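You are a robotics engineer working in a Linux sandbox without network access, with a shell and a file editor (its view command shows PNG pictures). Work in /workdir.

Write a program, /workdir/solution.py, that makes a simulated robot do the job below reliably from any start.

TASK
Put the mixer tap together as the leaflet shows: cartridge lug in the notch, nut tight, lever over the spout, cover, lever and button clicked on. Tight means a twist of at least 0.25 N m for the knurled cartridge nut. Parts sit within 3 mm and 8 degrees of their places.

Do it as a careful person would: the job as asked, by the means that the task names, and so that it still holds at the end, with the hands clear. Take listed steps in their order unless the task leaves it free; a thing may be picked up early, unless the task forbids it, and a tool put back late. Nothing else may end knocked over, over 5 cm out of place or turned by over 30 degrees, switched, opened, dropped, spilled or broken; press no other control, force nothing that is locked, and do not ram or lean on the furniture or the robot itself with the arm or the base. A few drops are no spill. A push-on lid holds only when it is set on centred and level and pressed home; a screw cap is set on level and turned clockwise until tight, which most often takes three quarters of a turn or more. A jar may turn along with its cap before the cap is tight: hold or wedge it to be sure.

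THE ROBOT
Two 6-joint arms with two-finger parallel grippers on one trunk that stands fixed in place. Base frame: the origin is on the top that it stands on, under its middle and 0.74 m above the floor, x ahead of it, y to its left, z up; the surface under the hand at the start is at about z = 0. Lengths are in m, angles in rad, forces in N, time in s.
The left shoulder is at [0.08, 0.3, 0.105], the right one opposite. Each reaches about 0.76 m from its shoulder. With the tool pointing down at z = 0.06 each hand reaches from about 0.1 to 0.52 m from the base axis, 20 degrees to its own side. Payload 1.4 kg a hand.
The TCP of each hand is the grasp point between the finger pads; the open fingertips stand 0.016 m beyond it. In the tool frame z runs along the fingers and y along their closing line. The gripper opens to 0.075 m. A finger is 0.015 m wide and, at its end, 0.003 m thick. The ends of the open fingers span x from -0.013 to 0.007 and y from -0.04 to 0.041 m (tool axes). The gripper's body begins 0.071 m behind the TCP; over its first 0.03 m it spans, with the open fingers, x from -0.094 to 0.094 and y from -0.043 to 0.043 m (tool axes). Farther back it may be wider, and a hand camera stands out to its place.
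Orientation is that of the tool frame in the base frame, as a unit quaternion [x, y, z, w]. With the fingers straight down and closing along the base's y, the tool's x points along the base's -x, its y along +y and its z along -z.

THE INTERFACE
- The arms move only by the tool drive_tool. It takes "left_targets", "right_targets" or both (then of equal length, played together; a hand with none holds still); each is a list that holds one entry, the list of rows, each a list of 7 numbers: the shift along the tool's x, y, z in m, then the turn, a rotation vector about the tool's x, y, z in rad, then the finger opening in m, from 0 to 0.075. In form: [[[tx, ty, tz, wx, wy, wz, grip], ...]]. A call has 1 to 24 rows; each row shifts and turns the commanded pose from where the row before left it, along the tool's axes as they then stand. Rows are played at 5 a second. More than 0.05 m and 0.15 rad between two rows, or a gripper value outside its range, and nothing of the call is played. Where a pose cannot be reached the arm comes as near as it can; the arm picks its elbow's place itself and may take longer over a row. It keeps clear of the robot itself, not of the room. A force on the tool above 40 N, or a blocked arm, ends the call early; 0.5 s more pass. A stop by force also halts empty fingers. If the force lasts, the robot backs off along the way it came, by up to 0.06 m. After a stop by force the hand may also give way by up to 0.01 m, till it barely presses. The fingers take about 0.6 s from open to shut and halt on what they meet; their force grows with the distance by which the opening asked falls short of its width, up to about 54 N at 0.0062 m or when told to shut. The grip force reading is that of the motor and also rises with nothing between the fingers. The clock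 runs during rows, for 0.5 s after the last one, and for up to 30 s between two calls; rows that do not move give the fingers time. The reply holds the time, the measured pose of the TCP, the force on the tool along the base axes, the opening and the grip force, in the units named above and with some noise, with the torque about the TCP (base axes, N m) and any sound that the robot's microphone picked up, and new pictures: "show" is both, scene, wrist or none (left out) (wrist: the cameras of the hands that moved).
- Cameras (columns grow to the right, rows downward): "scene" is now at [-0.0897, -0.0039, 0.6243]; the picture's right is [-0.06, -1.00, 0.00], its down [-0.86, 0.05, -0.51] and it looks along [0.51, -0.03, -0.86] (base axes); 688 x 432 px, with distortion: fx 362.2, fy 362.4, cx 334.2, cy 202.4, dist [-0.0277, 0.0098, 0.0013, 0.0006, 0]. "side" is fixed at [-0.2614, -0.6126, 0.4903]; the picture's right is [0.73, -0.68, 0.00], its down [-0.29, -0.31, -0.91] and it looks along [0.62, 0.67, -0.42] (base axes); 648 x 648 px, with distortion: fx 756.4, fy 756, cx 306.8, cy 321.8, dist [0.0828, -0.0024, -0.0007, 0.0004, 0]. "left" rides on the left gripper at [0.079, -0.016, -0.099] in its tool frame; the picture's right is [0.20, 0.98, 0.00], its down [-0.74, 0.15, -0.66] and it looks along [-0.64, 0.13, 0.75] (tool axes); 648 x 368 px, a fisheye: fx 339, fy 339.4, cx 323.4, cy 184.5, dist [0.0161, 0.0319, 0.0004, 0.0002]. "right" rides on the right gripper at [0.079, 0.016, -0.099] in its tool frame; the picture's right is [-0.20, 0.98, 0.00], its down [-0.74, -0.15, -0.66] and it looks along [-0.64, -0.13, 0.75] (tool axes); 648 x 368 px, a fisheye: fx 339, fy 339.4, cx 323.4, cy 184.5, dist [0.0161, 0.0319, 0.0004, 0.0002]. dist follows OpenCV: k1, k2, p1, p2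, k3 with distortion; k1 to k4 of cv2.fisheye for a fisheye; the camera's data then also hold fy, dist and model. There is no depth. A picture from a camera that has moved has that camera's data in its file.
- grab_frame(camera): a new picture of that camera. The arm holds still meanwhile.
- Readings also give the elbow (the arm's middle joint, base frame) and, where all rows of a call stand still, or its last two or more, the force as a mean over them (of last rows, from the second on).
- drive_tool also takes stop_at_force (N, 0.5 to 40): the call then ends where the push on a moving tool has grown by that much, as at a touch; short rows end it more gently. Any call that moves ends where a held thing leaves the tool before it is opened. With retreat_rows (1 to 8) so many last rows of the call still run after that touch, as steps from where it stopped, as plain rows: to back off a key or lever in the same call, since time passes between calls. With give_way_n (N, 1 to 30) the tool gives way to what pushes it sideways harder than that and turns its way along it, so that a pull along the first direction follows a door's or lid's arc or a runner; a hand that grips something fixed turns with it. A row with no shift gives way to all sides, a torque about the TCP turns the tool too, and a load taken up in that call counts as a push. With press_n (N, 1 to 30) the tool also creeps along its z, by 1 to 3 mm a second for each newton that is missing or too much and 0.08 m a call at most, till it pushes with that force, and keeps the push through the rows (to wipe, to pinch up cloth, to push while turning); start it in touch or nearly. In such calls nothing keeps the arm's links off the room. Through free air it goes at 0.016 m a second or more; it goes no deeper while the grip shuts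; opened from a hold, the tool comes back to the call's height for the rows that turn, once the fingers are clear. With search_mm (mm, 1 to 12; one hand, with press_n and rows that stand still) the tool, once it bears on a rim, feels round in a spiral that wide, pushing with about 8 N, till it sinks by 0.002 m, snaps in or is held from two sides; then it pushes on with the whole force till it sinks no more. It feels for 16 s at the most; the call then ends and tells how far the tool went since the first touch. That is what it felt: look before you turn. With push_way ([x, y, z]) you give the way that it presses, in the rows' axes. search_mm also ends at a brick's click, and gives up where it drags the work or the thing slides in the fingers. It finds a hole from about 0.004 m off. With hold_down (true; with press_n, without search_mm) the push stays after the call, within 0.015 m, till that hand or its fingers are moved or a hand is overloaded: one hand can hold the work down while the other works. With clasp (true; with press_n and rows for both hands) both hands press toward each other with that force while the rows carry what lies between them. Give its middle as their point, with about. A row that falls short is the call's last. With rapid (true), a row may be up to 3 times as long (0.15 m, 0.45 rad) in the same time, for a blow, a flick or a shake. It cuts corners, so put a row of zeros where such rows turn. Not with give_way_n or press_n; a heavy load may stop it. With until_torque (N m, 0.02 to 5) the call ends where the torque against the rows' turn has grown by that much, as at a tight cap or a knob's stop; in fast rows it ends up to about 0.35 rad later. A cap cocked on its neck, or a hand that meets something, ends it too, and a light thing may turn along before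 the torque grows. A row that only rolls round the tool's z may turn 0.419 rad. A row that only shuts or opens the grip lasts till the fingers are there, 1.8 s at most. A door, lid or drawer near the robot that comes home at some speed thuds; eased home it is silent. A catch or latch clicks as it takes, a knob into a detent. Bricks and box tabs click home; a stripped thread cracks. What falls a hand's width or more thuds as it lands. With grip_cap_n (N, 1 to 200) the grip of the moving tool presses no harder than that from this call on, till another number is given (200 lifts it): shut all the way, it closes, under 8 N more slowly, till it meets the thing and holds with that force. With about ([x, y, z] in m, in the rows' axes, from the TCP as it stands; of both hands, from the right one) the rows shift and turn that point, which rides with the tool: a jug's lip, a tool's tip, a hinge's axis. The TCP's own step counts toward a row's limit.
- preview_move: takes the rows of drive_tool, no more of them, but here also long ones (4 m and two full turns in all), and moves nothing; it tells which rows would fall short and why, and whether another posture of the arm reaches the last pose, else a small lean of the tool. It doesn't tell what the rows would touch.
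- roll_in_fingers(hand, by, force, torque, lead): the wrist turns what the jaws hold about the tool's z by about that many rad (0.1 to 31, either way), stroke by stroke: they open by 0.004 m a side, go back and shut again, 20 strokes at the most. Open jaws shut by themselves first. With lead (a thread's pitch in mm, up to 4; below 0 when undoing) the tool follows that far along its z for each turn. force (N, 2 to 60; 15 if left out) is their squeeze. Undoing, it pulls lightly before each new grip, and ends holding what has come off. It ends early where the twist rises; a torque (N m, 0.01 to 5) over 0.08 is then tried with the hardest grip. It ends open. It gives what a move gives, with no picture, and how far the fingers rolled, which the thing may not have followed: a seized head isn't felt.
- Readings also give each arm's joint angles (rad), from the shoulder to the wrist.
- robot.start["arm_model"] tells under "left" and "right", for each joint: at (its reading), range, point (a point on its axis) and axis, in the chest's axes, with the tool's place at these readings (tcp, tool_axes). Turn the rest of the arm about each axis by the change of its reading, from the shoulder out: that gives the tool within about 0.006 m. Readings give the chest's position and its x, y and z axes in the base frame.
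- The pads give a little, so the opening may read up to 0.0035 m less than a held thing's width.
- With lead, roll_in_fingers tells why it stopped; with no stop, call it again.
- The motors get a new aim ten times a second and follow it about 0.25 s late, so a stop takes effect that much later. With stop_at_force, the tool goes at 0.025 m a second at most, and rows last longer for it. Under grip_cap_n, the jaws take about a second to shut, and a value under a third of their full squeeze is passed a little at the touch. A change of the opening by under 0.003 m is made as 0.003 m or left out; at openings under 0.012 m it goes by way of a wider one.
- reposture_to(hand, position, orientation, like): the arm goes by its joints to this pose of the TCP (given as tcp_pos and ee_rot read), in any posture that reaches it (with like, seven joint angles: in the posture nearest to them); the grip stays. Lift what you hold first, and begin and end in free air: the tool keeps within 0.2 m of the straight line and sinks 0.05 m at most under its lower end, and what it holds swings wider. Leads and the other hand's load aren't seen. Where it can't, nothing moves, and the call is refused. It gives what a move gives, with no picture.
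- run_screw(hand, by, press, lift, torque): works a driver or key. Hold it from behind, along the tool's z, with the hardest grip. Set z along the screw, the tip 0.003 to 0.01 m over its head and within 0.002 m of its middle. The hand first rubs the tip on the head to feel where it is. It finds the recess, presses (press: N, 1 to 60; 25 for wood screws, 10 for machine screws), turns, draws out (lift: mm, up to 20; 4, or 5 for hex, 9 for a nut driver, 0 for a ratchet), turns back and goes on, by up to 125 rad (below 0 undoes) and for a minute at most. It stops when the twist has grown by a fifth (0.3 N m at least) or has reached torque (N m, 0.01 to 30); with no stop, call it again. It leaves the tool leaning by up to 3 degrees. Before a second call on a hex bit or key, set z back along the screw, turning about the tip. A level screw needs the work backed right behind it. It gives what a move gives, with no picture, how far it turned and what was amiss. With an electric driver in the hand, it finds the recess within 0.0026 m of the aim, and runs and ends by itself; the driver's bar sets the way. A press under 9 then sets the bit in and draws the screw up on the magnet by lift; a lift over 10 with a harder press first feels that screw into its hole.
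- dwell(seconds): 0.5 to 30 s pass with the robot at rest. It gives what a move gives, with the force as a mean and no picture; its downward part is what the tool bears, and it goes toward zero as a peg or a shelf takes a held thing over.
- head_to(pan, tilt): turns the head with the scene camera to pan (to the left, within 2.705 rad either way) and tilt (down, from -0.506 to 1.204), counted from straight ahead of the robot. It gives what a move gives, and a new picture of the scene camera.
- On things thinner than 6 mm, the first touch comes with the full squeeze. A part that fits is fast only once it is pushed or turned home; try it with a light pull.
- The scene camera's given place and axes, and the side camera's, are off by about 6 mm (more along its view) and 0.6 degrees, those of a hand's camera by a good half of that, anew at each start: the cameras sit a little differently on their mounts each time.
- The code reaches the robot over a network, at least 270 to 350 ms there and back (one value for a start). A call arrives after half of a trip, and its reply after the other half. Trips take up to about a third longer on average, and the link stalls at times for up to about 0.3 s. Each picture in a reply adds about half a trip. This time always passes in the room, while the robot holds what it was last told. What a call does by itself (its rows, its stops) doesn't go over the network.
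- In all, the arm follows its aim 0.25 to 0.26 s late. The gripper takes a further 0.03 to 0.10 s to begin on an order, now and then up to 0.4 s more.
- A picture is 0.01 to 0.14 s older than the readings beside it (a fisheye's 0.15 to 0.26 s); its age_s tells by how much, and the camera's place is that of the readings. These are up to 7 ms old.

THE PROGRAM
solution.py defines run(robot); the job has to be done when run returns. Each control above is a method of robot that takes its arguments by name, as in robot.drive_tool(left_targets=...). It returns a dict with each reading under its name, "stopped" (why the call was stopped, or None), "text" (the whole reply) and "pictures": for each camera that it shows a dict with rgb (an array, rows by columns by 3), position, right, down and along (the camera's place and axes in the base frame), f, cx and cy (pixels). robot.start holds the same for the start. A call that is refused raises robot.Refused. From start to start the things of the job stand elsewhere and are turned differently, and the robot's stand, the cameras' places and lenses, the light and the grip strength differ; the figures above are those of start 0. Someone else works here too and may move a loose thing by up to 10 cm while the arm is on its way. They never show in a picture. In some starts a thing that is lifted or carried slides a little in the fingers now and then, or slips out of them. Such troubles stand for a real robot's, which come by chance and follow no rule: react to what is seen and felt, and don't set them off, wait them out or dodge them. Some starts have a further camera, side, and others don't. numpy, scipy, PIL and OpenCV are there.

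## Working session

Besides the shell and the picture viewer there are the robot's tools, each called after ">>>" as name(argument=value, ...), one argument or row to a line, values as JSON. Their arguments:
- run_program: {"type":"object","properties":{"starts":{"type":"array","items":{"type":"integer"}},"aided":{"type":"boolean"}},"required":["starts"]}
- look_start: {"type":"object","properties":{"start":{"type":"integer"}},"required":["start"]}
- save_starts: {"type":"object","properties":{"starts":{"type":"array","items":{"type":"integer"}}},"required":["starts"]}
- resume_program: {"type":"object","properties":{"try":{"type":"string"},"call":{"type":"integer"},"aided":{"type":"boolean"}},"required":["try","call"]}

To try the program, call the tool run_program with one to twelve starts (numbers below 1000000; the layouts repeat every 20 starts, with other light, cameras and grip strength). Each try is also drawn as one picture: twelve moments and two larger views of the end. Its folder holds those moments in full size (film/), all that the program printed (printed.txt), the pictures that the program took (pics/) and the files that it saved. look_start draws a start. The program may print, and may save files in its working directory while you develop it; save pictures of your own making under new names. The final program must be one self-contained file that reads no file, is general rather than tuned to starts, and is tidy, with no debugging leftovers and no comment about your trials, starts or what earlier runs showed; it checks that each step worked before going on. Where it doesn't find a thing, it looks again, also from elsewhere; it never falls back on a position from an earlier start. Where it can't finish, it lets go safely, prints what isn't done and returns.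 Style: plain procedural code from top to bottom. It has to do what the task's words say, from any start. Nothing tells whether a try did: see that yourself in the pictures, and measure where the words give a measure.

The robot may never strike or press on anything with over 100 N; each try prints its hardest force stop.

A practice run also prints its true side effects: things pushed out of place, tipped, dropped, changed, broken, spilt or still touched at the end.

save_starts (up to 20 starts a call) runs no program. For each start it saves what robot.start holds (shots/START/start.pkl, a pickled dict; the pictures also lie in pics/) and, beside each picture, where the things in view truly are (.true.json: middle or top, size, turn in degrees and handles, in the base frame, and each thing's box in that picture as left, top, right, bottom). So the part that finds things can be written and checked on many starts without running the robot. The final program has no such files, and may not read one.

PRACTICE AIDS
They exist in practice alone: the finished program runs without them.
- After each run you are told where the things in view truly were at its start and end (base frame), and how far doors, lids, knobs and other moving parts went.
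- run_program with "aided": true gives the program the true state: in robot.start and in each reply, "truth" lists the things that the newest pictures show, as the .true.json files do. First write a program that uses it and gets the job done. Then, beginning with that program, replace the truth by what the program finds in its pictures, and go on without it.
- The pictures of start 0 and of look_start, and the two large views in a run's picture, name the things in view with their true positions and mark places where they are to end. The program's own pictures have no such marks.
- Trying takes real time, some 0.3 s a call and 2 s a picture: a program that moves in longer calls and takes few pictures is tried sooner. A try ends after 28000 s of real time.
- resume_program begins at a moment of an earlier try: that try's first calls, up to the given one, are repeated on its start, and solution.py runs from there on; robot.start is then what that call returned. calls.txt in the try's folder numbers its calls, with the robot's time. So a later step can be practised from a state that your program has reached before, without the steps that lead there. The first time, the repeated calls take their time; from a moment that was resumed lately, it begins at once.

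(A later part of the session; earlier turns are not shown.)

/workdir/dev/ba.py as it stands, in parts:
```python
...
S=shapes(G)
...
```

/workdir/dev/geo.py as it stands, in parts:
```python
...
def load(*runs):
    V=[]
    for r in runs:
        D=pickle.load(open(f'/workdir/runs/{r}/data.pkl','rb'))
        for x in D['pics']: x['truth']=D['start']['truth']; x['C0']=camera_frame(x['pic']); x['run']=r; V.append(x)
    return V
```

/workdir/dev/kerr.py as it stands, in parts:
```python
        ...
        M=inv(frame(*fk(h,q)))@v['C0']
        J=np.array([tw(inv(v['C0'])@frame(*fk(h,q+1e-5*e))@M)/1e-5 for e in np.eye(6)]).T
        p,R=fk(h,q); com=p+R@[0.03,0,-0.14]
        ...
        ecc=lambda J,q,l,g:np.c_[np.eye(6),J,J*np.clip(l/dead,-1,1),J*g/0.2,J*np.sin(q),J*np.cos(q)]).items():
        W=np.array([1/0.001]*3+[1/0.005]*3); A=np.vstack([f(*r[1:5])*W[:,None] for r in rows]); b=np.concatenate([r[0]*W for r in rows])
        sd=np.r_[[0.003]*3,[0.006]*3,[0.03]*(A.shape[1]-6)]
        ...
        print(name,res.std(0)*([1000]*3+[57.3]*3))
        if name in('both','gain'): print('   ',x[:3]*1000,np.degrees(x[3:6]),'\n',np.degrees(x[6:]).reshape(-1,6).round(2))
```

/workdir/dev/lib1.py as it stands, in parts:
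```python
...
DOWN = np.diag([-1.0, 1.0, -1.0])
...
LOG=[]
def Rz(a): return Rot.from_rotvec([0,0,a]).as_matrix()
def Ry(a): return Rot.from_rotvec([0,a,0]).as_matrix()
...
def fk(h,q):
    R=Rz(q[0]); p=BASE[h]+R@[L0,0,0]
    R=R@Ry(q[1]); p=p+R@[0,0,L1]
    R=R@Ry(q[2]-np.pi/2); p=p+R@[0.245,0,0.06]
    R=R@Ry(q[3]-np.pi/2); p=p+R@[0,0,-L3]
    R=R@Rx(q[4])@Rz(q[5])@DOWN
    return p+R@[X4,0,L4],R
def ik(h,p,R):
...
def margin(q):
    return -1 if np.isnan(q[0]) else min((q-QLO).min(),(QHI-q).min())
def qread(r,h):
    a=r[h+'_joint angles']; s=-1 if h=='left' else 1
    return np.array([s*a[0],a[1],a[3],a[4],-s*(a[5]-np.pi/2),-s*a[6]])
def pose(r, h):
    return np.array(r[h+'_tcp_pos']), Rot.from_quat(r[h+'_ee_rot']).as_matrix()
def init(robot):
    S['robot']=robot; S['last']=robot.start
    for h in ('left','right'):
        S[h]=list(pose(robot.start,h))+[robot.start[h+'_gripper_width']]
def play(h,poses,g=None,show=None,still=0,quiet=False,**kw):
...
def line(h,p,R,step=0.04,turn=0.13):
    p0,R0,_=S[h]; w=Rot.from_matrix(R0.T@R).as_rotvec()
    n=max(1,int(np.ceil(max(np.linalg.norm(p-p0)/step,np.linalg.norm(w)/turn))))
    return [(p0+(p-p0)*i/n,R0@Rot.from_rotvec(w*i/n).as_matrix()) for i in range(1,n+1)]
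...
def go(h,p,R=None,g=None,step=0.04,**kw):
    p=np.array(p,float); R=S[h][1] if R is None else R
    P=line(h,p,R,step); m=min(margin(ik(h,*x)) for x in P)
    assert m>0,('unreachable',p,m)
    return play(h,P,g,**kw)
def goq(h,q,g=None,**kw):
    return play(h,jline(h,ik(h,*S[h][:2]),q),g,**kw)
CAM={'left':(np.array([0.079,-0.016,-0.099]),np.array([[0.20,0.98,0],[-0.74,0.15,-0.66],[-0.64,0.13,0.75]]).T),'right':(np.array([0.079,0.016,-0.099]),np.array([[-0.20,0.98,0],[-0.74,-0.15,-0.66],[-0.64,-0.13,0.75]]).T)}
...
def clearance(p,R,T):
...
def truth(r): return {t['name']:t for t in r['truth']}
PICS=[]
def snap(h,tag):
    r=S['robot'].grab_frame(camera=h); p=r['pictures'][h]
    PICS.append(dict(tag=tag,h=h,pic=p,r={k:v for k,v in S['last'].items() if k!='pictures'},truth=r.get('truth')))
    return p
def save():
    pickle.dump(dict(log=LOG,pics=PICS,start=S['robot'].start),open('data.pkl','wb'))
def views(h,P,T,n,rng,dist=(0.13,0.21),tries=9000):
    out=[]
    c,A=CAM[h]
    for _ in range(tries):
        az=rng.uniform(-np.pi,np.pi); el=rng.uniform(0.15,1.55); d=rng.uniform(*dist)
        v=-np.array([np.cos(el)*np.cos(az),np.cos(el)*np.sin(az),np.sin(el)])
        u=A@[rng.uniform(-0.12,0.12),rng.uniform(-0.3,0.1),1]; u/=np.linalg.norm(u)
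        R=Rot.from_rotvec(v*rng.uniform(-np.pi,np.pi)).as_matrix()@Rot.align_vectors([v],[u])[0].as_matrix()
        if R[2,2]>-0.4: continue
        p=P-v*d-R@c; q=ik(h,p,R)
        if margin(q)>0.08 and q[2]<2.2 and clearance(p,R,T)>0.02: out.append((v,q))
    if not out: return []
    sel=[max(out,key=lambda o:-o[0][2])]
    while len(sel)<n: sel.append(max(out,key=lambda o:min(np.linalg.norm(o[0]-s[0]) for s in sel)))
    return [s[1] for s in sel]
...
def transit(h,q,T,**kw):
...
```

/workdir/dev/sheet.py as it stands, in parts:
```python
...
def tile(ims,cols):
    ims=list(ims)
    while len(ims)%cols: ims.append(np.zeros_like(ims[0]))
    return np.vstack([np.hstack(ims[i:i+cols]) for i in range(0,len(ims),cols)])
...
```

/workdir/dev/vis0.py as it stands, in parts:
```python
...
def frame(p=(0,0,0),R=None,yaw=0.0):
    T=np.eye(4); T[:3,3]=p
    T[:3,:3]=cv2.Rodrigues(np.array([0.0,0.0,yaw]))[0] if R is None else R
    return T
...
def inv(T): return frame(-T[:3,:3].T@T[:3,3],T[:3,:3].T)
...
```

```bash
cd /workdir/dev; cat > kerr2.py <<'EOF'
exec(open('/workdir/dev/geo.py').read()); S_=None
exec(open('/workdir/dev/lib1.py').read())
V=load('005_start0')+load('004_start0')[:9]; B=pickle.load(open('ba.pkl','rb'))
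logs={r:pickle.load(open(f'/workdir/runs/{r}/data.pkl','rb'))['log'] for r in ('005_start0','004_start0')}
def tw(D): return np.r_[D[:3,3],cv2.Rodrigues(D[:3,:3])[0].ravel()]
for h in ('left','right'):
    rows=[]
    for v,(C,H,sc) in zip(V,B):
        if v['h']!=h or sc<1.2: continue
        q=qread(v['r'],h); l=[l for l in logs[v['run']] if l['r']['time_s']==v['r']['time_s']][0]; lag=q-ik(h,*l['cmd'][:2])
        T0=frame(*pose(v['r'],h)); M=inv(T0)@v['C0']; T=C@inv(M)
        w=cv2.Rodrigues(T[:3,:3]@T0[:3,:3].T)[0].ravel()
        rows.append((q[5],np.degrees(q).round(0),np.sign(lag).astype(int),((T-T0)[:3,3]*1000).round(1),np.degrees(w).round(1),np.degrees(T0[:3,:3].T@w).round(1)))
    print(h,M[:3,3])
    for r in sorted(rows,key=lambda r:r[0]): print(*r[1:])
EOF
python3 kerr2.py
```

```text
left [ 0.0786 -0.0176 -0.0992]
[ -29.    8.  109.   66.   -1. -111.] [-1  1 -1 -1  1  1] [-2.7 -4.9 -7.2] [-0.1  2.  -0.9] [ 1.3 -1.5  0.9]
[ -33.   11.  106.   71.    3. -107.] [ 1  1 -1  1 -1  1] [-3.  -2.7 -7.9] [-0.1  2.4 -0.5] [ 1.5 -1.8  0.7]
[ -48.   -9.  129.   73.   -8. -101.] [-1 -1  1 -1  1  1] [-4.  -2.3 -6.3] [ 0.2  2.  -0.5] [ 1.3 -1.5  0.5]
[-20. -12. 118.  74.   4. -92.] [ 1 -1 -1  1  1  1] [-0.3 -5.5 -7.4] [-0.6  2.1 -0.6] [ 1.7 -1.4  0.7]
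[-51.   8.  86.  80. -10. -91.] [ 1 -1  1 -1 -1  1] [-2.  -1.2 -6.1] [ 0.8  1.7 -0.7] [ 1.8 -0.9  0.3]
[ 22.  -3. 120.  78. -36. -91.] [-1 -1 -1 -1 -1  1] [ 8.7 -9.6  1.5] [-2.1 -0.2 -0.3] [ 1.  -1.9  0.3]
[-38.   6.  91.  74. -27. -61.] [ 1 -1 -1  1  1  1] [ 0. -4. -3.] [ 0.4  1.2 -0.9] [1.5 0.2 0.2]
[-29.  18.  97.  66.   4. -54.] [ 1 -1  1  1 -1  1] [ 2.9 -1.5 -4.7] [ 0.1  1.9 -0.6] [1.8 0.3 0.7]
[-65.   8.  89.  77.   8. -50.] [ 1 -1 -1  1 -1  1] [ 2.9  0.6 -7.6] [ 1.6  1.4 -0.7] [1.9 0.7 0.9]
[-12.   0. 116.  79.   3. -38.] [ 1 -1 -1  1 -1  1] [ 5.2 -2.3 -4.3] [-1.1  1.5 -0. ] [1.8 0.1 0.4]
[-41. -29. 140.  57.  -7. -32.] [-1  1 -1  1 -1 -1] [ 4.5 -1.6 -5.6] [ 0.6  1.4 -1.4] [1.5 0.9 1.1]
[-19.  -1. 118.  44. -12. -27.] [-1  1 -1  1  1 -1] [ 5.4 -2.1 -5. ] [-0.1  1.5 -1.3] [1.6 1.  0.7]
[-41.  -1. 120.  67.  -7. -13.] [ 1 -1 -1  1 -1 -1] [ 7.   0.1 -6.1] [ 0.3  1.2 -0.3] [0.8 1.  0.2]
[-56.  17.  77.  81.   2.  10.] [ 1 -1  1 -1 -1 -1] [ 8.5  4.1 -6.7] [ 1.1  1.2 -0.9] [0.2 1.6 0.9]
[ 19.   3. 114.  76. -26.  42.] [-1  1 -1  1  1 -1] [ 2.   0.  -4.7] [-1.4  0.1 -0.6] [0.2 1.4 0.6]
[-30.   1. 117.  76.   8.  48.] [ 1  1 -1  1 -1  1] [ 4.2  7.9 -3.9] [-0.3  1.3 -0.6] [-0.2  1.1  0.9]
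[-31.  19.  87.  82. -33.  65.] [ 1 -1  1 -1  1 -1] [ 3.3  6.4 -6.3] [-0.1  0.6 -0.3] [-0.4  0.6  0.1]
[-60. -14. 132.  69.  25.  82.] [ 1  1 -1 -1 -1 -1] [ 7.  12.1 -3. ] [ 1.4  1.6 -0.4] [-1.5  0.8  1.3]
[-10.  19.  96.  74.   0.  83.] [ 1 -1  1 -1 -1 -1] [-1.5  8.1 -4.6] [-0.8  1.9 -0.3] [-1.6  1.3  0.5]
[-12.   6. 112.  76.  -7.  87.] [ 1  1  1  1 -1  1] [-1.5  6.2 -3.5] [-0.9  1.7 -0.2] [-1.4  1.2  0.3]
[-27.  23.  90.  78. -53.  99.] [-1 -1 -1  1  1  1] [-1.8  3.8 -5.1] [-0.1  0.6 -0.3] [-0.6  0.2 -0.1]
[ 36.  11. 121.  81. -34. 107.] [-1 -1 -1 -1  1 -1] [ 0.5 -6.6  2.7] [-1.8 -0.6 -0.5] [-1.6  0.8  0.8]
[-55.   6.  88.  74.  13. 107.] [ 1 -1 -1 -1 -1 -1] [ 2.6 13.3 -8.7] [ 1.7  1.5 -1. ] [-2.  -0.2  1.4]
[  6.   8. 112.  81. -22. 111.] [-1 -1  1 -1  1 -1] [-5.  -1.3 -1.9] [-1.5  0.8 -0.8] [-1.7  0.4  0.8]
right [ 0.0805  0.0157 -0.0988]
[  30.   10.  104.   69.  -25. -110.] [ 1 -1  1 -1 -1  1] [ 4.5 -0.3  1.9] [ 0.4  1.1 -2. ] [1.7 0.5 1.4]
[  38.    1.  104.   57.   28. -108.] [-1 -1  1  1 -1  1] [ 6.5 -6.4  2.2] [-0.9  2.8 -1.5] [ 1.7 -0.   2.8]
[  31.    5.  111.   81.   -8. -105.] [-1 -1 -1 -1  1  1] [ 7.5 -0.9  3.1] [-0.1  0.7 -2.4] [1.2 0.7 2.1]
[   7.  -12.  124.   73.    6. -104.] [ 1  1 -1 -1  1  1] [ 6.8 -1.4  4. ] [ 0.7  0.8 -1.7] [0.8 0.8 1.7]
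[-20.   4. 118.  80.  -1. -86.] [ 1 -1 -1 -1 -1  1] [ 9.5 -1.4  0.1] [ 0.4  1.8 -2.5] [1.8 0.8 2.4]
[ 26.  26.  93.  74.  61. -83.] [-1 -1 -1  1 -1  1] [13.4 -5.3  4. ] [-1.2  2.8 -1.3] [0.3 0.5 3.3]
[ 33.  10. 109.  68. -51. -81.] [ 1 -1 -1  1  1  1] [ 2.5  1.9 -1.4] [ 0.9  0.5 -1.4] [0.8 1.3 0.8]
[ 35.  -0. 118.  41.  43. -67.] [-1  1 -1  1  1  1] [ 5.3 -6.3  4.7] [-1.   3.1 -1.3] [0.9 0.8 3.2]
[ 51.  19.  70.  82.   6. -54.] [-1 -1  1 -1  1 -1] [ 1.3 -4.1  3.3] [-1.   2.1 -2.3] [1.2 1.6 2.6]
[ 48.   3. 116.  81. -15. -54.] [-1 -1 -1  1 -1 -1] [1.2 0.  2.8] [-0.3  0.2 -2.5] [0.3 1.3 2.1]
[ 21.   9. 108.  80.  -2. -39.] [ 1 -1 -1  1 -1  1] [3.6 2.  4.4] [-0.3  0.7 -2. ] [0.1 1.  1.9]
[ 26.  28.  84.  76.  55. -21.] [ 1 -1  1 -1 -1  1] [ 5.8 -4.   7.6] [-1.1  2.6 -1.3] [-0.1  0.7  3.1]
[63.  4. 94. 62. -5. -8.] [-1 -1  1  1  1  1] [-3.2 -8.6 -0.2] [-1.   2.2 -1.8] [-0.5  2.1  2. ]
[ 52.   7. 119.  57. -46.  -7.] [-1 -1 -1  1  1  1] [-2.8 -4.3 -2.5] [ 0.6  0.8 -1.6] [-1.   1.3  1. ]
[ 28.   2. 110.  47.  47.  -4.] [ 1  1 -1  1 -1 -1] [-2.4 -7.1  5.6] [-0.8  3.3 -1.2] [-0.3  1.3  3.4]
[ -1.  -1. 118.  58.   2.  -1.] [-1  1  1  1  1  1] [-0.5  2.9  3.9] [ 0.9  1.5 -2.1] [-0.6  1.4  2.2]
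[ -9.  12. 110.  82.  10.   1.] [ 1 -1 -1 -1 -1 -1] [6.4 3.2 7.3] [-0.7  1.2 -2.5] [-0.1  0.6  2.8]
[ 53.   9. 113.  78. -17.  34.] [-1 -1 -1  1 -1 -1] [-1.9 -6.4  5.1] [-0.3  0.6 -2.6] [-1.7  0.4  2. ]
[ 27.  -2. 114.  81.   6.  51.] [-1  1 -1 -1  1 -1] [-1.5 -4.   5.5] [-0.4  1.4 -2.5] [-1.4  0.1  2.6]
[ 40.  25.  97.  80. -35.  60.] [-1  1 -1  1  1 -1] [-1.7 -6.8  0.9] [ 0.5  0.5 -2.4] [-1.7 -0.7  1.6]
[ 26.   7. 103.  72. -28.  78.] [-1 -1 -1  1  1 -1] [-3.8 -6.1  1.7] [ 0.7  0.6 -2.2] [-1.4 -0.7  1.8]
[ 34.   1. 105.  55.  42.  78.] [ 1  1 -1  1 -1 -1] [ -3.  -11.3  -1.3] [-0.9  3.3 -1.2] [-1.5 -0.3  3.3]
[-23.  -1. 120.  82.  22.  79.] [ 1  1 -1 -1 -1 -1] [0.8 0.4 4.7] [ 1.   0.9 -2.4] [-0.6 -1.3  2.4]
[-32.   2. 119.  66.  49.  84.] [ 1 -1 -1  1 -1 -1] [-1.8 -0.4  4.7] [ 2.   1.6 -1.7] [-0.5 -1.   2.8]
[ -0.   5. 111.  67.  31.  87.] [ 1  1 -1  1 -1 -1] [-3.2 -4.2  3.2] [ 0.6  2.4 -1.8] [-1.2 -0.7  2.8]
[-15.  -4. 123.  80.  34.  87.] [ 1 -1 -1 -1 -1 -1] [ 0.2 -2.5  5.7] [ 0.6  1.4 -2. ] [-0.3 -0.9  2.4]
[ 32.  -7. 119.  82.   1. 102.] [ 1  1 -1 -1 -1 -1] [ 0.1 -7.9  3.9] [-0.5  0.9 -2.3] [-0.8 -0.8  2.2]
[  8.  -2. 125.  76. -10. 111.] [-1  1 -1  1  1 -1] [ 0.3 -4.7  4.4] [ 0.3  0.8 -2.6] [-0.6 -1.5  2.2]
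```

```bash
cd /workdir/dev; sed -i 's/q+1e-5\*e))@M)\/1e-5/q+1e-3*e))@M)\/1e-3/; s/1\/0.005\]\*3/1\/0.002]*3/; s/1\/0.001\]\*3/1\/0.0005]*3/' kerr.py; sed -i "s/if name in('both','gain')/if name in('both','gain','back')/" kerr.py; python3 kerr.py
```

```text
left 24 [0.2889 0.3044 0.2252 0.0835 0.0788 0.0536]
mount [2.7689 3.4642 2.8538 0.9725 1.0662 1.0269]
offs [1.6793 1.9368 1.5544 0.2933 0.2587 0.2761]
back [1.4812 1.7753 1.5116 0.3097 0.2134 0.188 ]
    [ 1.3811 -1.8816  9.9032] [-0.2267 -0.0542 -0.0832] 
 [[ 0.79  1.11 -1.62  2.16 -0.84 -1.7 ]
 [ 0.29  0.04 -0.01  0.02 -0.05  0.14]]
grav [1.5884 1.9119 1.4476 0.2786 0.2583 0.2491]
both [1.4465 1.7072 1.4003 0.2907 0.2128 0.1685]
    [ 1.5555 -1.8664  9.1695] [ 0.0195  0.0129 -0.0087] 
 [[ 0.78  1.42 -2.08  2.26 -0.85 -1.66]
 [ 0.3  -0.01  0.01  0.07 -0.04  0.1 ]
 [-0.    0.26 -0.43 -1.35 -0.69  0.59]]
gain [1.4633 1.5704 1.275  0.2983 0.2297 0.1787]
    [ 1.5661 -1.5011  8.8412] [ 0.0403  0.0037 -0.0075] 
 [[ 0.67  1.7  -2.1   2.16 -0.8  -1.63]
 [ 0.22  0.   -0.01  0.05  0.01  0.14]
 [-0.    0.44 -0.58 -1.26 -0.78  0.68]
 [-0.23  0.22 -0.09 -0.08  0.33  0.06]]
ecc [1.3433 1.3176 1.2513 0.287  0.2331 0.1771]
right 28 [0.3043 0.3203 0.2119 0.0832 0.0784 0.0544]
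mount [4.0929 4.62   2.8187 0.8747 0.9306 0.8875]
offs [2.4241 2.18   2.0481 0.437  0.4692 0.3364]
back [2.3352 1.9528 2.0485 0.3769 0.4307 0.307 ]
    [ 3.2457  0.3982 -3.2848] [-0.0959 -0.3565  0.1737] 
 [[-1.07  0.99 -0.98  1.39  0.78 -0.93]
 [ 0.24  0.1   0.18  0.22  0.14  0.04]]
grav [2.3686 2.2231 1.8511 0.3645 0.436  0.2544]
both [2.3246 1.9673 1.8463 0.3558 0.4196 0.2661]
    [ 3.0232  0.1452 -4.396 ] [ 0.4753 -0.41    0.115 ] 
 [[-1.09  0.83 -1.16  1.69  0.78 -0.89]
 [ 0.21  0.06  0.1   0.14  0.06  0.  ]
 [-0.   -0.11 -0.02 -1.83 -1.92  0.98]]
gain [2.1194 1.8572 1.5908 0.3328 0.4265 0.2347]
    [ 3.2897  0.0203 -3.5545] [ 0.0508 -0.2828  0.155 ] 
 [[-0.99  1.31 -0.82  2.04  0.76 -0.9 ]
 [ 0.14  0.06 -0.05 -0.06  0.15  0.01]
 [-0.    0.3  -0.22 -0.26 -0.58 -0.23]
 [-0.32 -0.05 -1.12 -2.02  0.13 -0.02]]
ecc [2.1092 1.8481 1.5498 0.3318 0.4278 0.2266]
```

```bash
cd /workdir
cat > dev/e3.py <<'EOF'
def run(robot):
    init(robot); T=truth(robot.start); rng=np.random.default_rng(1)
    for h in ('left','right'):
        go(h,[0.25,0.3 if h=='left' else -0.3,0.16],DOWN,still=1)
        for g in (0.075,0.055,0.035,0.018,0.0):
            play(h,[],g,still=5); snap(h,'own')
        play(h,[],0.075,still=4)
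    h='left'; Rl=Rz(-0.9)@Ry(-0.5)@DOWN; P=np.array([0.27,0.03,0.22])
    go(h,[0.33,0.2,0.2],Rz(-0.4)@Ry(-0.5)@DOWN); go(h,P,Rl,still=2)
    c,A=CAM['right']
    for az,el,d in ((-2.1,0.1,0.24),(-1.5,0.2,0.24),(-1.0,0.3,0.24),(-2.5,-0.1,0.24)):
        best=None
        for _ in range(300):
            v=-np.array([np.cos(el)*np.cos(az),np.cos(el)*np.sin(az),np.sin(el)])
            u=A@[rng.uniform(-0.05,0.05),rng.uniform(-0.3,-0.1),1]; u/=np.linalg.norm(u)
            R=Rot.from_rotvec(v*rng.uniform(-np.pi,np.pi)).as_matrix()@Rot.align_vectors([v],[u])[0].as_matrix()
            p=P-0.04*Rl[:,2]-v*d-R@c; q=ik('right',p,R)
            if margin(q)>0.08 and clearance(p,R,T)>0.02 and (best is None or abs(q[5])<abs(best[5])): best=q
        if best is not None and transit('right',best,T,still=2): snap('right','other')
    PICS.append(dict(tag='scene',h='scene',pic=robot.grab_frame(camera='scene')['pictures']['scene'],r=None))
    PICS.append(dict(tag='side',h='side',pic=robot.grab_frame(camera='side')['pictures']['side'],r=None))
    transit('right',np.array([0,0.3,1.3,1.3,0,0]),T)
    P=np.array([0.3,0.0,0.18]); go(h,P,Rl,still=2)
    q0=ik(h,P,Rl)
    print('staircase')
    for k in list(range(1,21))+list(range(19,-21,-1)):
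        goq(h,q0+np.radians(0.1*k)*np.array([0.5,1,-1,1,1,1]))
    r=robot.dwell(seconds=5); print(r['text'])
    LOG.append(dict(h=h,cmd=tuple(S[h]),r=r))
    save()
EOF
cat dev/lib1.py dev/e3.py > solution.py
```

```text
(no output)
```

>>> run_program(
  starts=[0],
  aided=true,
)

```text
start 0: the program ran to its end; ended at 114 s after 90 calls; force stops 0; side effects: none; picture: runs/006_start0/film.png
truly, at the start (base frame, m): tap body middle [0.25, -0.007, 0.056], turned -28.0 degrees; seal plate middle [0.185, 0.185, 0.011], turned -90.0 degrees; tap cartridge middle [0.26, 0.253, 0.034], turned -180.0 degrees; waste rod middle [0.36, -0.305, 0.053], turned -90.0 degrees; knurled cartridge nut middle [0.35, 0.19, 0.017], turned -90.0 degrees; dome cover middle [0.345, -0.22, 0.024], turned -90.0 degrees; tap lever middle [0.217, -0.225, 0.021], turned -90.0 degrees; lever button middle [0.21, -0.305, 0.011], turned -90.0 degrees; green lever tray middle [0.27, -0.26, 0.02], turned -90.0 degrees; green cartridge tray middle [0.27, 0.22, 0.006], turned -90.0 degrees; mixer tap leaflet middle [0.517, -0.02, 0.133], turned -90.0 degrees
truly, at the end (base frame, m): tap body middle [0.25, -0.007, 0.056], turned -28.0 degrees; seal plate middle [0.185, 0.185, 0.011], turned -90.0 degrees; tap cartridge middle [0.26, 0.253, 0.034], turned -180.0 degrees; waste rod middle [0.36, -0.305, 0.053], turned -90.0 degrees; knurled cartridge nut middle [0.35, 0.19, 0.017], turned -90.0 degrees; dome cover middle [0.345, -0.22, 0.024], turned -90.0 degrees; tap lever middle [0.217, -0.225, 0.021], turned -90.0 degrees; lever button middle [0.21, -0.305, 0.011], turned -90.0 degrees; green lever tray middle [0.27, -0.26, 0.02], turned -90.0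 degrees; mixer tap leaflet middle [0.517, -0.02, 0.133], turned -90.0 degrees; green cartridge tray middle [0.27, 0.22, 0.006], turned -90.0 degrees

left t 96.8 cmd [ 0.2954 -0.003   0.182 ] err [ 4.4292  1.7931 -5.2396] dq [ 0.3   1.52 -0.98  0.89  1.02  0.82] F [1.5, -2.5, 1.6] w 0.0749 0.1 None
left t 97.9 cmd [ 0.2949 -0.0033  0.1822] err [ 3.7952  1.5876 -5.1446] dq [ 0.35  1.5  -1.08  0.99  0.83  0.92] F [2.7, -1.5, 1.8] w 0.0749 0.1 None
left t 99.0 cmd [ 0.2944 -0.0036  0.1824] err [ 3.9618  1.7813 -5.3497] dq [ 0.4   1.6  -1.18  1.09  0.93  1.02] F [1.8, -2.1, 1.2] w 0.0749 0.1 None
left t 100.1 cmd [ 0.294  -0.0039  0.1827] err [ 3.929   1.5741 -4.455 ] dq [ 0.28  1.42 -1.05  1.02  1.03  1.12] F [2.7, -2.9, 1.9] w 0.0749 0.1 None
left t 101.2 cmd [ 0.2935 -0.0042  0.1829] err [ 3.8967  0.8661 -4.7605] dq [ 0.33  1.52 -1.04  0.89  0.73  0.93] F [1.9, -2.9, 1.9] w 0.0749 0.1 None
left t 102.2 cmd [ 0.293  -0.0045  0.1831] err [ 4.065   0.9571 -4.9662] dq [ 0.38  1.62 -1.14  0.99  0.6   0.92] F [1.6, -2.3, 1.0] w 0.0749 0.0 None
left t 103.3 cmd [ 0.2926 -0.0047  0.1833] err [ 4.3338  1.2473 -5.1721] dq [ 0.43  1.6  -1.24  1.09  0.7   1.02] F [1.7, -2.2, 2.1] w 0.0749 0.1 None
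left t 104.4 cmd [ 0.2921 -0.005   0.1835] err [ 4.2032  1.3366 -5.6781] dq [ 0.37  1.53 -0.88  0.79  0.74  0.83] F [3.2, -2.1, 2.2] w 0.0749 0.1 None
left t 105.5 cmd [ 0.2916 -0.0053  0.1837] err [ 4.2731  1.1251 -5.2843] dq [ 0.3   1.63 -0.98  0.83  0.84  0.82] F [2.1, -1.8, 1.1] w 0.0749 0.0 None
left t 106.6 cmd [ 0.2912 -0.0056  0.1839] err [ 4.3436  0.8126 -5.5907] dq [ 0.24  1.73 -1.08  0.93  0.94  0.92] F [1.8, -1.3, 1.1] w 0.0749 0.0 None
left t 107.8 cmd [ 0.2907 -0.0059  0.1841] err [ 3.9147  0.4993 -5.7972] dq [ 0.23  1.71 -1.18  1.03  0.93  1.02] F [1.4, -1.6, 0.0] w 0.0749 0.1 None
time_s: 113.6
left_tcp_pos: [0.2936, -0.0058, 0.1783]
left_ee_rot: [0.437, 0.864, -0.119, 0.221]
left_wrist_force: [1.4, -1.1, 0.4]
left_mean force: [1.62, -1.95, 1.26]
left_ft_torque: [0.04, 0.01, 0.04]
left_gripper_width: 0.0749
left_grasp_force: 0.0
left_joint angles: [0.909, 0.145, 0.0, 1.494, 0.997, 1.545, -0.023]
left_elbow: [0.0958, 0.2541, 0.3659]
right_tcp_pos: [0.2521, -0.2993, 0.1601]
right_ee_rot: [0.004, 1.0, 0.005, 0.002]
right_wrist_force: [0.4, -0.1, 0.3]
right_mean force: [0.46, 0.26, 0.09]
right_ft_torque: [0.01, 0.02, 0.01]
right_gripper_width: 0.075
right_grasp_force: 0.0
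right_joint angles: [-0.005, -0.133, 0.0, 1.81, 1.461, 1.56, 0.0]
right_elbow: [0.045, -0.3001, 0.3672]
chest position: [-0.0001, 0.0001, 0.1049]
chest axes: [[1.0, 0.0, 0.0], [0.0, 1.0, 0.0], [0.0, 0.0, 1.0]]
head pan, tilt: [-0.056, 1.037]
```

```bash
cd /workdir/dev; cat > plot.py <<'EOF'
import cv2,numpy as np
COL=[(200,0,0),(0,140,0),(0,0,220),(160,0,160),(0,150,180),(80,80,80),(160,160,0)]
def plot(xs,ys,title='',w=480,h=300,dots=True):
    im=np.full((h,w,3),255,np.uint8); ys=[np.array(y,float) for y in ys]
    xs=[np.array(x,float) for x in xs] if isinstance(xs,list) and np.ndim(xs[0]) else [np.array(xs,float)]*len(ys)
    x0,x1=min(np.nanmin(x) for x in xs),max(np.nanmax(x) for x in xs); y0,y1=min(np.nanmin(y) for y in ys),max(np.nanmax(y) for y in ys)
    f=lambda x,y:(int(50+(x-x0)/(x1-x0+1e-12)*(w-60)),int(h-20-(y-y0)/(y1-y0+1e-12)*(h-40)))
    for t in np.linspace(0,1,5):
        y=y0+t*(y1-y0); x=x0+t*(x1-x0); cv2.line(im,f(x0,y),f(x1,y),(225,)*3); cv2.line(im,f(x,y0),f(x,y1),(225,)*3)
        cv2.putText(im,f'{y:.3g}',(0,f(x0,y)[1]+4),0,0.4,(0,0,0)); cv2.putText(im,f'{x:.3g}',(f(x,y0)[0]-20,h-4),0,0.4,(0,0,0))
    for k,(x,y) in enumerate(zip(xs,ys)):
        P=[f(a,b) for a,b in zip(x,y) if np.isfinite(a+b)]
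        cv2.polylines(im,[np.array(P)],False,COL[k%7],1,cv2.LINE_AA)
        if dots:
            for p in P: cv2.circle(im,p,2,COL[k%7],-1)
    cv2.putText(im,title,(60,13),0,0.5,(0,0,0)); return im
EOF
cat > t.py <<'EOF'
exec(open('/workdir/dev/lib1.py').read())
from plot import *; from sheet import tile
D=pickle.load(open('/workdir/runs/006_start0/data.pkl','rb')); L=D['log'][-62:]
c=np.degrees([ik('left',*l['cmd'][:2]) for l in L]); q=np.degrees([qread(l['r'],'left') for l in L])
a=tile([plot(c[:,j]-c[0,j],[q[:,j]-c[0,j]],f'j{j}') for j in range(6)],3)
ims=[p['pic']['rgb'][::-1,::-1,::-1] for p in D['pics'] if p['tag']=='other']; print(len(ims))
cv2.imwrite('/workdir/pics/m.png',a); cv2.imwrite('/workdir/pics/m2.png',tile([cv2.resize(i,None,fx=1.3,fy=1.3) for i in ims],2))
EOF
python3 t.py
```

```text
0Traceback (most recent call last):
  File "/workdir/dev/t.py", line 7, in <module>
    cv2.imwrite('/workdir/pics/m.png',a); cv2.imwrite('/workdir/pics/m2.png',tile([cv2.resize(i,None,fx=1.3,fy=1.3) for i in ims],2))
                                                                             ~~~~^^^^^^^^^^^^^^^^^^^^^^^^^^^^^^^^^^^^^^^^^^^^^^^^^^^
  File "/workdir/dev/sheet.py", line 13, in tile
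    return np.vstack([np.hstack(ims[i:i+cols]) for i in range(0,len(ims),cols)])
           ~~~~~~~~~^^^^^^^^^^^^^^^^^^^^^^^^^^^^^^^^^^^^^^^^^^^^^^^^^^^^^^^^^^^^
    return _nx.concatenate(arrs, 0, dtype=dtype, casting=casting)
           ~~~~~~~~~~~~~~~^^^^^^^^^^^^^^^^^^^^^^^^^^^^^^^^^^^^^^^
ValueError: need at least one array to concatenate
```

View /workdir/pics/m.png

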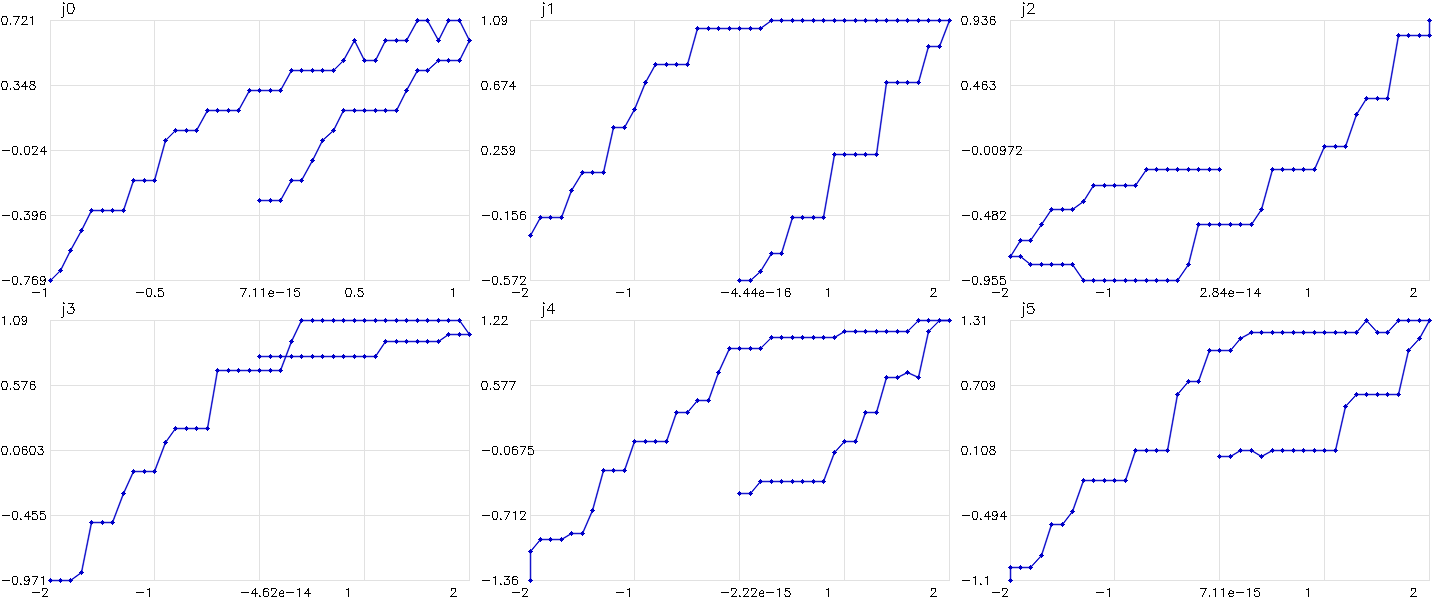

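View /workdir/pics/m2.png

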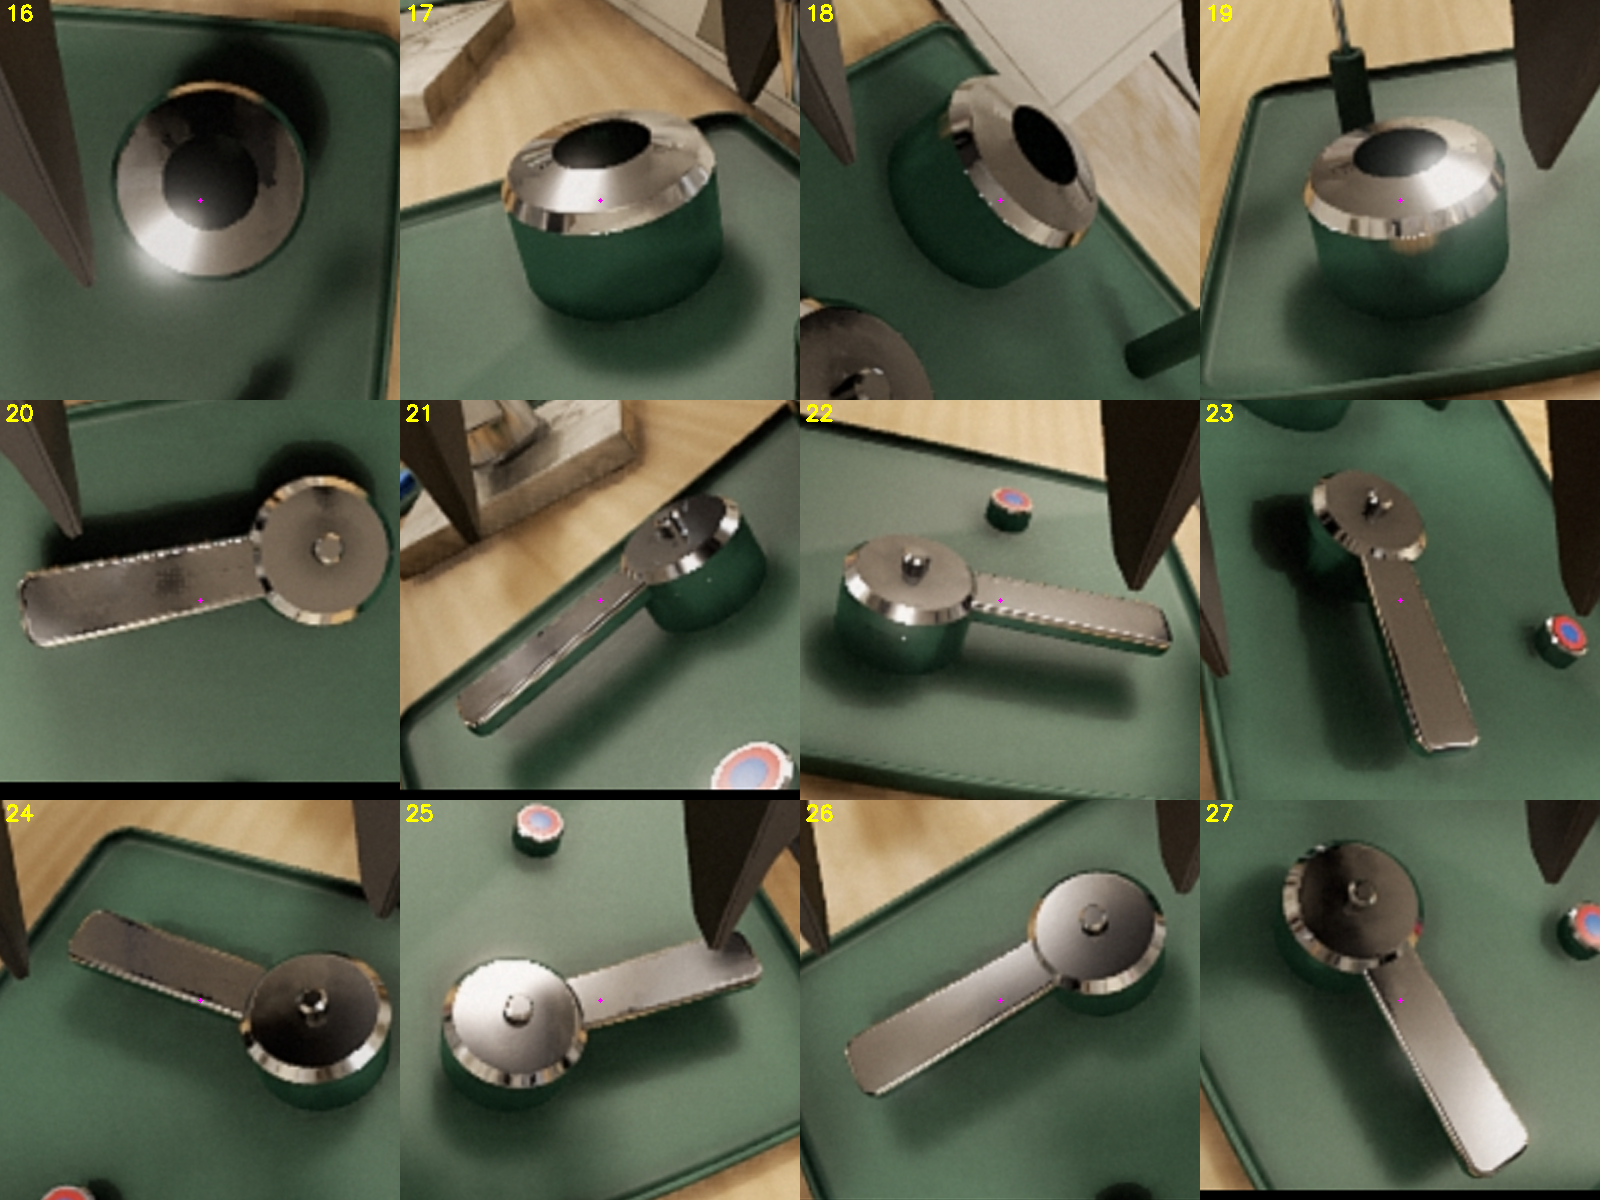

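```bash
cd /workdir; cat > dev/e3.py <<'EOF'
def run(robot):
    init(robot); T=truth(robot.start); rng=np.random.default_rng(1)
    h='left'; Rl=Rz(-0.9)@Ry(-0.5)@DOWN; P=np.array([0.27,0.08,0.24])
    go(h,[0.33,0.2,0.2],Rz(-0.4)@Ry(-0.5)@DOWN); go(h,P,Rl,still=2)
    goq('right',np.array([0,0.3,1.1,1.2,0,0]))
    for q in views('right',P-0.03*Rl[:,2],T,5,rng,dist=(0.23,0.26),tries=5000):
        if transit('right',q,T,still=2): snap('right','other')
    transit('right',np.array([0,0.3,1.3,1.3,0,0]),T)
    P=np.array([0.3,0.0,0.18]); r=go(h,P,Rl,still=2)
    out=[]
    for n in (1,2):
      for rep in range(2):
        for a in np.arange(0.8,3.01,0.2):
          for s in (1,-1):
            q=qread(r,h); A=np.radians(a)*np.array([0.45,1,-1,1,1,1])*s
            r=play(h,[fk(h,q+A)]*n+[fk(h,q)],quiet=True)
            out.append((n,A,qread(r,h)-q))
    pickle.dump(out,open('pulse.pkl','wb'))
    out=[]; q0=ik(h,P,Rl); sg=np.array([1,1,1,-1,1,1])
    for k in range(24):
        qt=q0+np.radians(rng.uniform(-0.5,0.5,6))
        r=play(h,[fk(h,qt-np.radians(a)*sg*np.array([0.5,1,1,1,1,1])) for a in ((3,3,1.5,0) if k<12 else (3,3,2.25,1.5,0.75,0))],quiet=True); out.append(np.degrees(qread(r,h)-qt))
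    print(np.array(out).round(2))
    save()
EOF
sed -i 's/el=rng.uniform(0.15,1.55)/el=rng.uniform(*((0.15,1.55) if dist[0]<0.2 else (-0.4,0.5)))/' dev/lib1.py
sed -i 's/if margin(q)>0.08 and q\[2\]<2.2 and/if (dist[0]<0.2 or v[1]>0.5) and margin(q)>0.08 and q[2]<2.2 and/' dev/lib1.py
cat dev/lib1.py dev/e3.py > solution.py
```

```text
(no output)
```

>>> run_program(
  starts=[0],
  aided=true,
)

```text
start 0: the program crashed; ended at 166 s after 112 calls; force stops 0; side effects: mx body is still touched; picture: runs/007_start0/film.png
truly, at the start (base frame, m): tap body middle [0.25, -0.007, 0.056], turned -28.0 degrees; seal plate middle [0.185, 0.185, 0.011], turned -90.0 degrees; tap cartridge middle [0.26, 0.253, 0.034], turned -180.0 degrees; waste rod middle [0.36, -0.305, 0.053], turned -90.0 degrees; knurled cartridge nut middle [0.35, 0.19, 0.017], turned -90.0 degrees; dome cover middle [0.345, -0.22, 0.024], turned -90.0 degrees; tap lever middle [0.217, -0.225, 0.021], turned -90.0 degrees; lever button middle [0.21, -0.305, 0.011], turned -90.0 degrees; green lever tray middle [0.27, -0.26, 0.02], turned -90.0 degrees; green cartridge tray middle [0.27, 0.22, 0.006], turned -90.0 degrees; mixer tap leaflet middle [0.517, -0.02, 0.133], turned -90.0 degrees
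truly, at the end (base frame, m): tap body middle [0.25, -0.007, 0.056], turned -28.0 degrees; seal plate middle [0.185, 0.185, 0.011], turned -90.0 degrees; tap cartridge middle [0.26, 0.253, 0.034], turned -180.0 degrees; waste rod middle [0.36, -0.305, 0.053], turned -90.0 degrees; knurled cartridge nut middle [0.35, 0.19, 0.017], turned -90.0 degrees; dome cover middle [0.345, -0.22, 0.024], turned -90.0 degrees; tap lever middle [0.217, -0.225, 0.021], turned -90.0 degrees; lever button middle [0.21, -0.305, 0.011], turned -90.0 degrees; green cartridge tray middle [0.27, 0.22, 0.006], turned -90.0 degrees; green lever tray middle [0.27, -0.26, 0.02], turned -90.0 degrees; mixer tap leaflet middle [0.517, -0.02, 0.133], turned -90.0 degrees
left t 1.7 cmd [0.33 0.2  0.2 ] err [-2.   3.6  2.5] dq [ 0.7   0.38 -1.15  1.62 -0.03  0.65] F [1.2, -1.1, 2.4] w 0.075 0.0 None
left t 3.8 cmd [0.27 0.08 0.24] err [ 0.8  2.9 -2.4] dq [ 0.19 -0.89  1.52 -1.09  0.67  1.02] F [-1.4, 2.2, -2.6] w 0.075 0.0 None
right t 5.5 cmd [ 0.4756 -0.3     0.2294] err [ -5.5636   4.9    -14.0512] dq [ 0.4   1.43  0.29  1.95  0.5  -0.92] F [-0.1, 0.7, -1.2] w 0.075 0.1 None
right t 9.2 cmd [ 0.2249 -0.0022  0.3462] err [ 5.4177 -2.0049 -3.144 ] dq [-0.42  1.01 -1.35  1.64 -1.03  1.06] F [1.9, 0.4, 1.9] w 0.075 0.0 None
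right t 13.9 cmd [0.3288 0.0043 0.2558] err [-2.7564 -2.2609  6.1928] dq [ 0.42 -0.95 -0.71  0.68 -1.46 -1.37] F [-0.1, 0.4, 1.4] w 0.075 0.0 None
right t 17.4 cmd [ 0.2236 -0.0212  0.2296] err [ 1.0181 -0.9341  0.886 ] dq [-0.6   0.71 -1.1   1.27  1.02  1.21] F [1.6, 0.1, 2.0] w 0.075 0.1 None
right t 21.6 cmd [ 0.3006 -0.0019  0.3156] err [-0.5874  0.5696 -2.0302] dq [-0.17 -0.51  1.18 -1.24  0.78 -0.86] F [-0.4, -1.1, -2.0] w 0.075 0.0 None
right t 25.2 cmd [ 0.2633 -0.0273  0.2546] err [ 2.6893 -0.5977 -2.086 ] dq [ 0.18 -0.6   1.14 -1.25 -1.05  0.97] F [-1.7, -0.7, -2.2] w 0.075 0.0 None
right t 29.7 cmd [ 0.4196 -0.3     0.1661] err [1.0447 3.4    0.692 ] dq [ 0.17 -0.8   0.92 -1.2   1.02  1.6 ] F [-2.8, 0.0, -2.5] w 0.075 0.0 None
left t 31.7 cmd [0.3  0.   0.18] err [-3.9  5.  -2. ] dq [ 0.32 -0.51  0.65  0.92 -0.67 -0.58] F [-0.4, 1.2, -1.2] w 0.075 0.0 None
Traceback (most recent call last):
  File "solution.py", line 154, in run
    r=play(h,[fk(h,qt-np.radians(a)*sg*np.array([0.5,1,1,1,1,1])) for a in ((3,3,1.5,0) if k<12 else (3,3,2.25,1.5,0.75,0))],quiet=True); out.append(np.degrees(qread(r,h)-qt))
  File "solution.py", line 53, in play
    r=S['robot'].drive_tool(**a,**kw)
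Refused: row 1 steps farther than a row can; nothing moved
```

```bash
cd /workdir/dev; cat > t.py <<'EOF'
exec(open('/workdir/dev/lib1.py').read())
from plot import *; from sheet import tile; import glob
O=pickle.load(open('/workdir/runs/007_start0/pulse.pkl','rb'))
ims=[]
for j in range(6):
    xs=[];ys=[]
    for blk in range(3):
        o=O[blk*24:blk*24+24]; x=np.degrees([a[1][j] for a in o]); y=np.degrees([a[2][j] for a in o]); i=np.argsort(x); xs.append(x[i]); ys.append(y[i])
    ims.append(plot(xs,ys,f'j{j}'))
cv2.imwrite('/workdir/pics/m.png',tile(ims,3))
ims=[cv2.imread(f)[::-1,::-1] for f in sorted(glob.glob('/workdir/runs/007_start0/pics/*right.png'))[1:]]+[cv2.imread(sorted(glob.glob('/workdir/runs/006_start0/pics/*side.png'))[-1])[40:408]]
cv2.imwrite('/workdir/pics/m2.png',tile(ims,3))
EOF
python3 t.py
```

```text
(no output)
```

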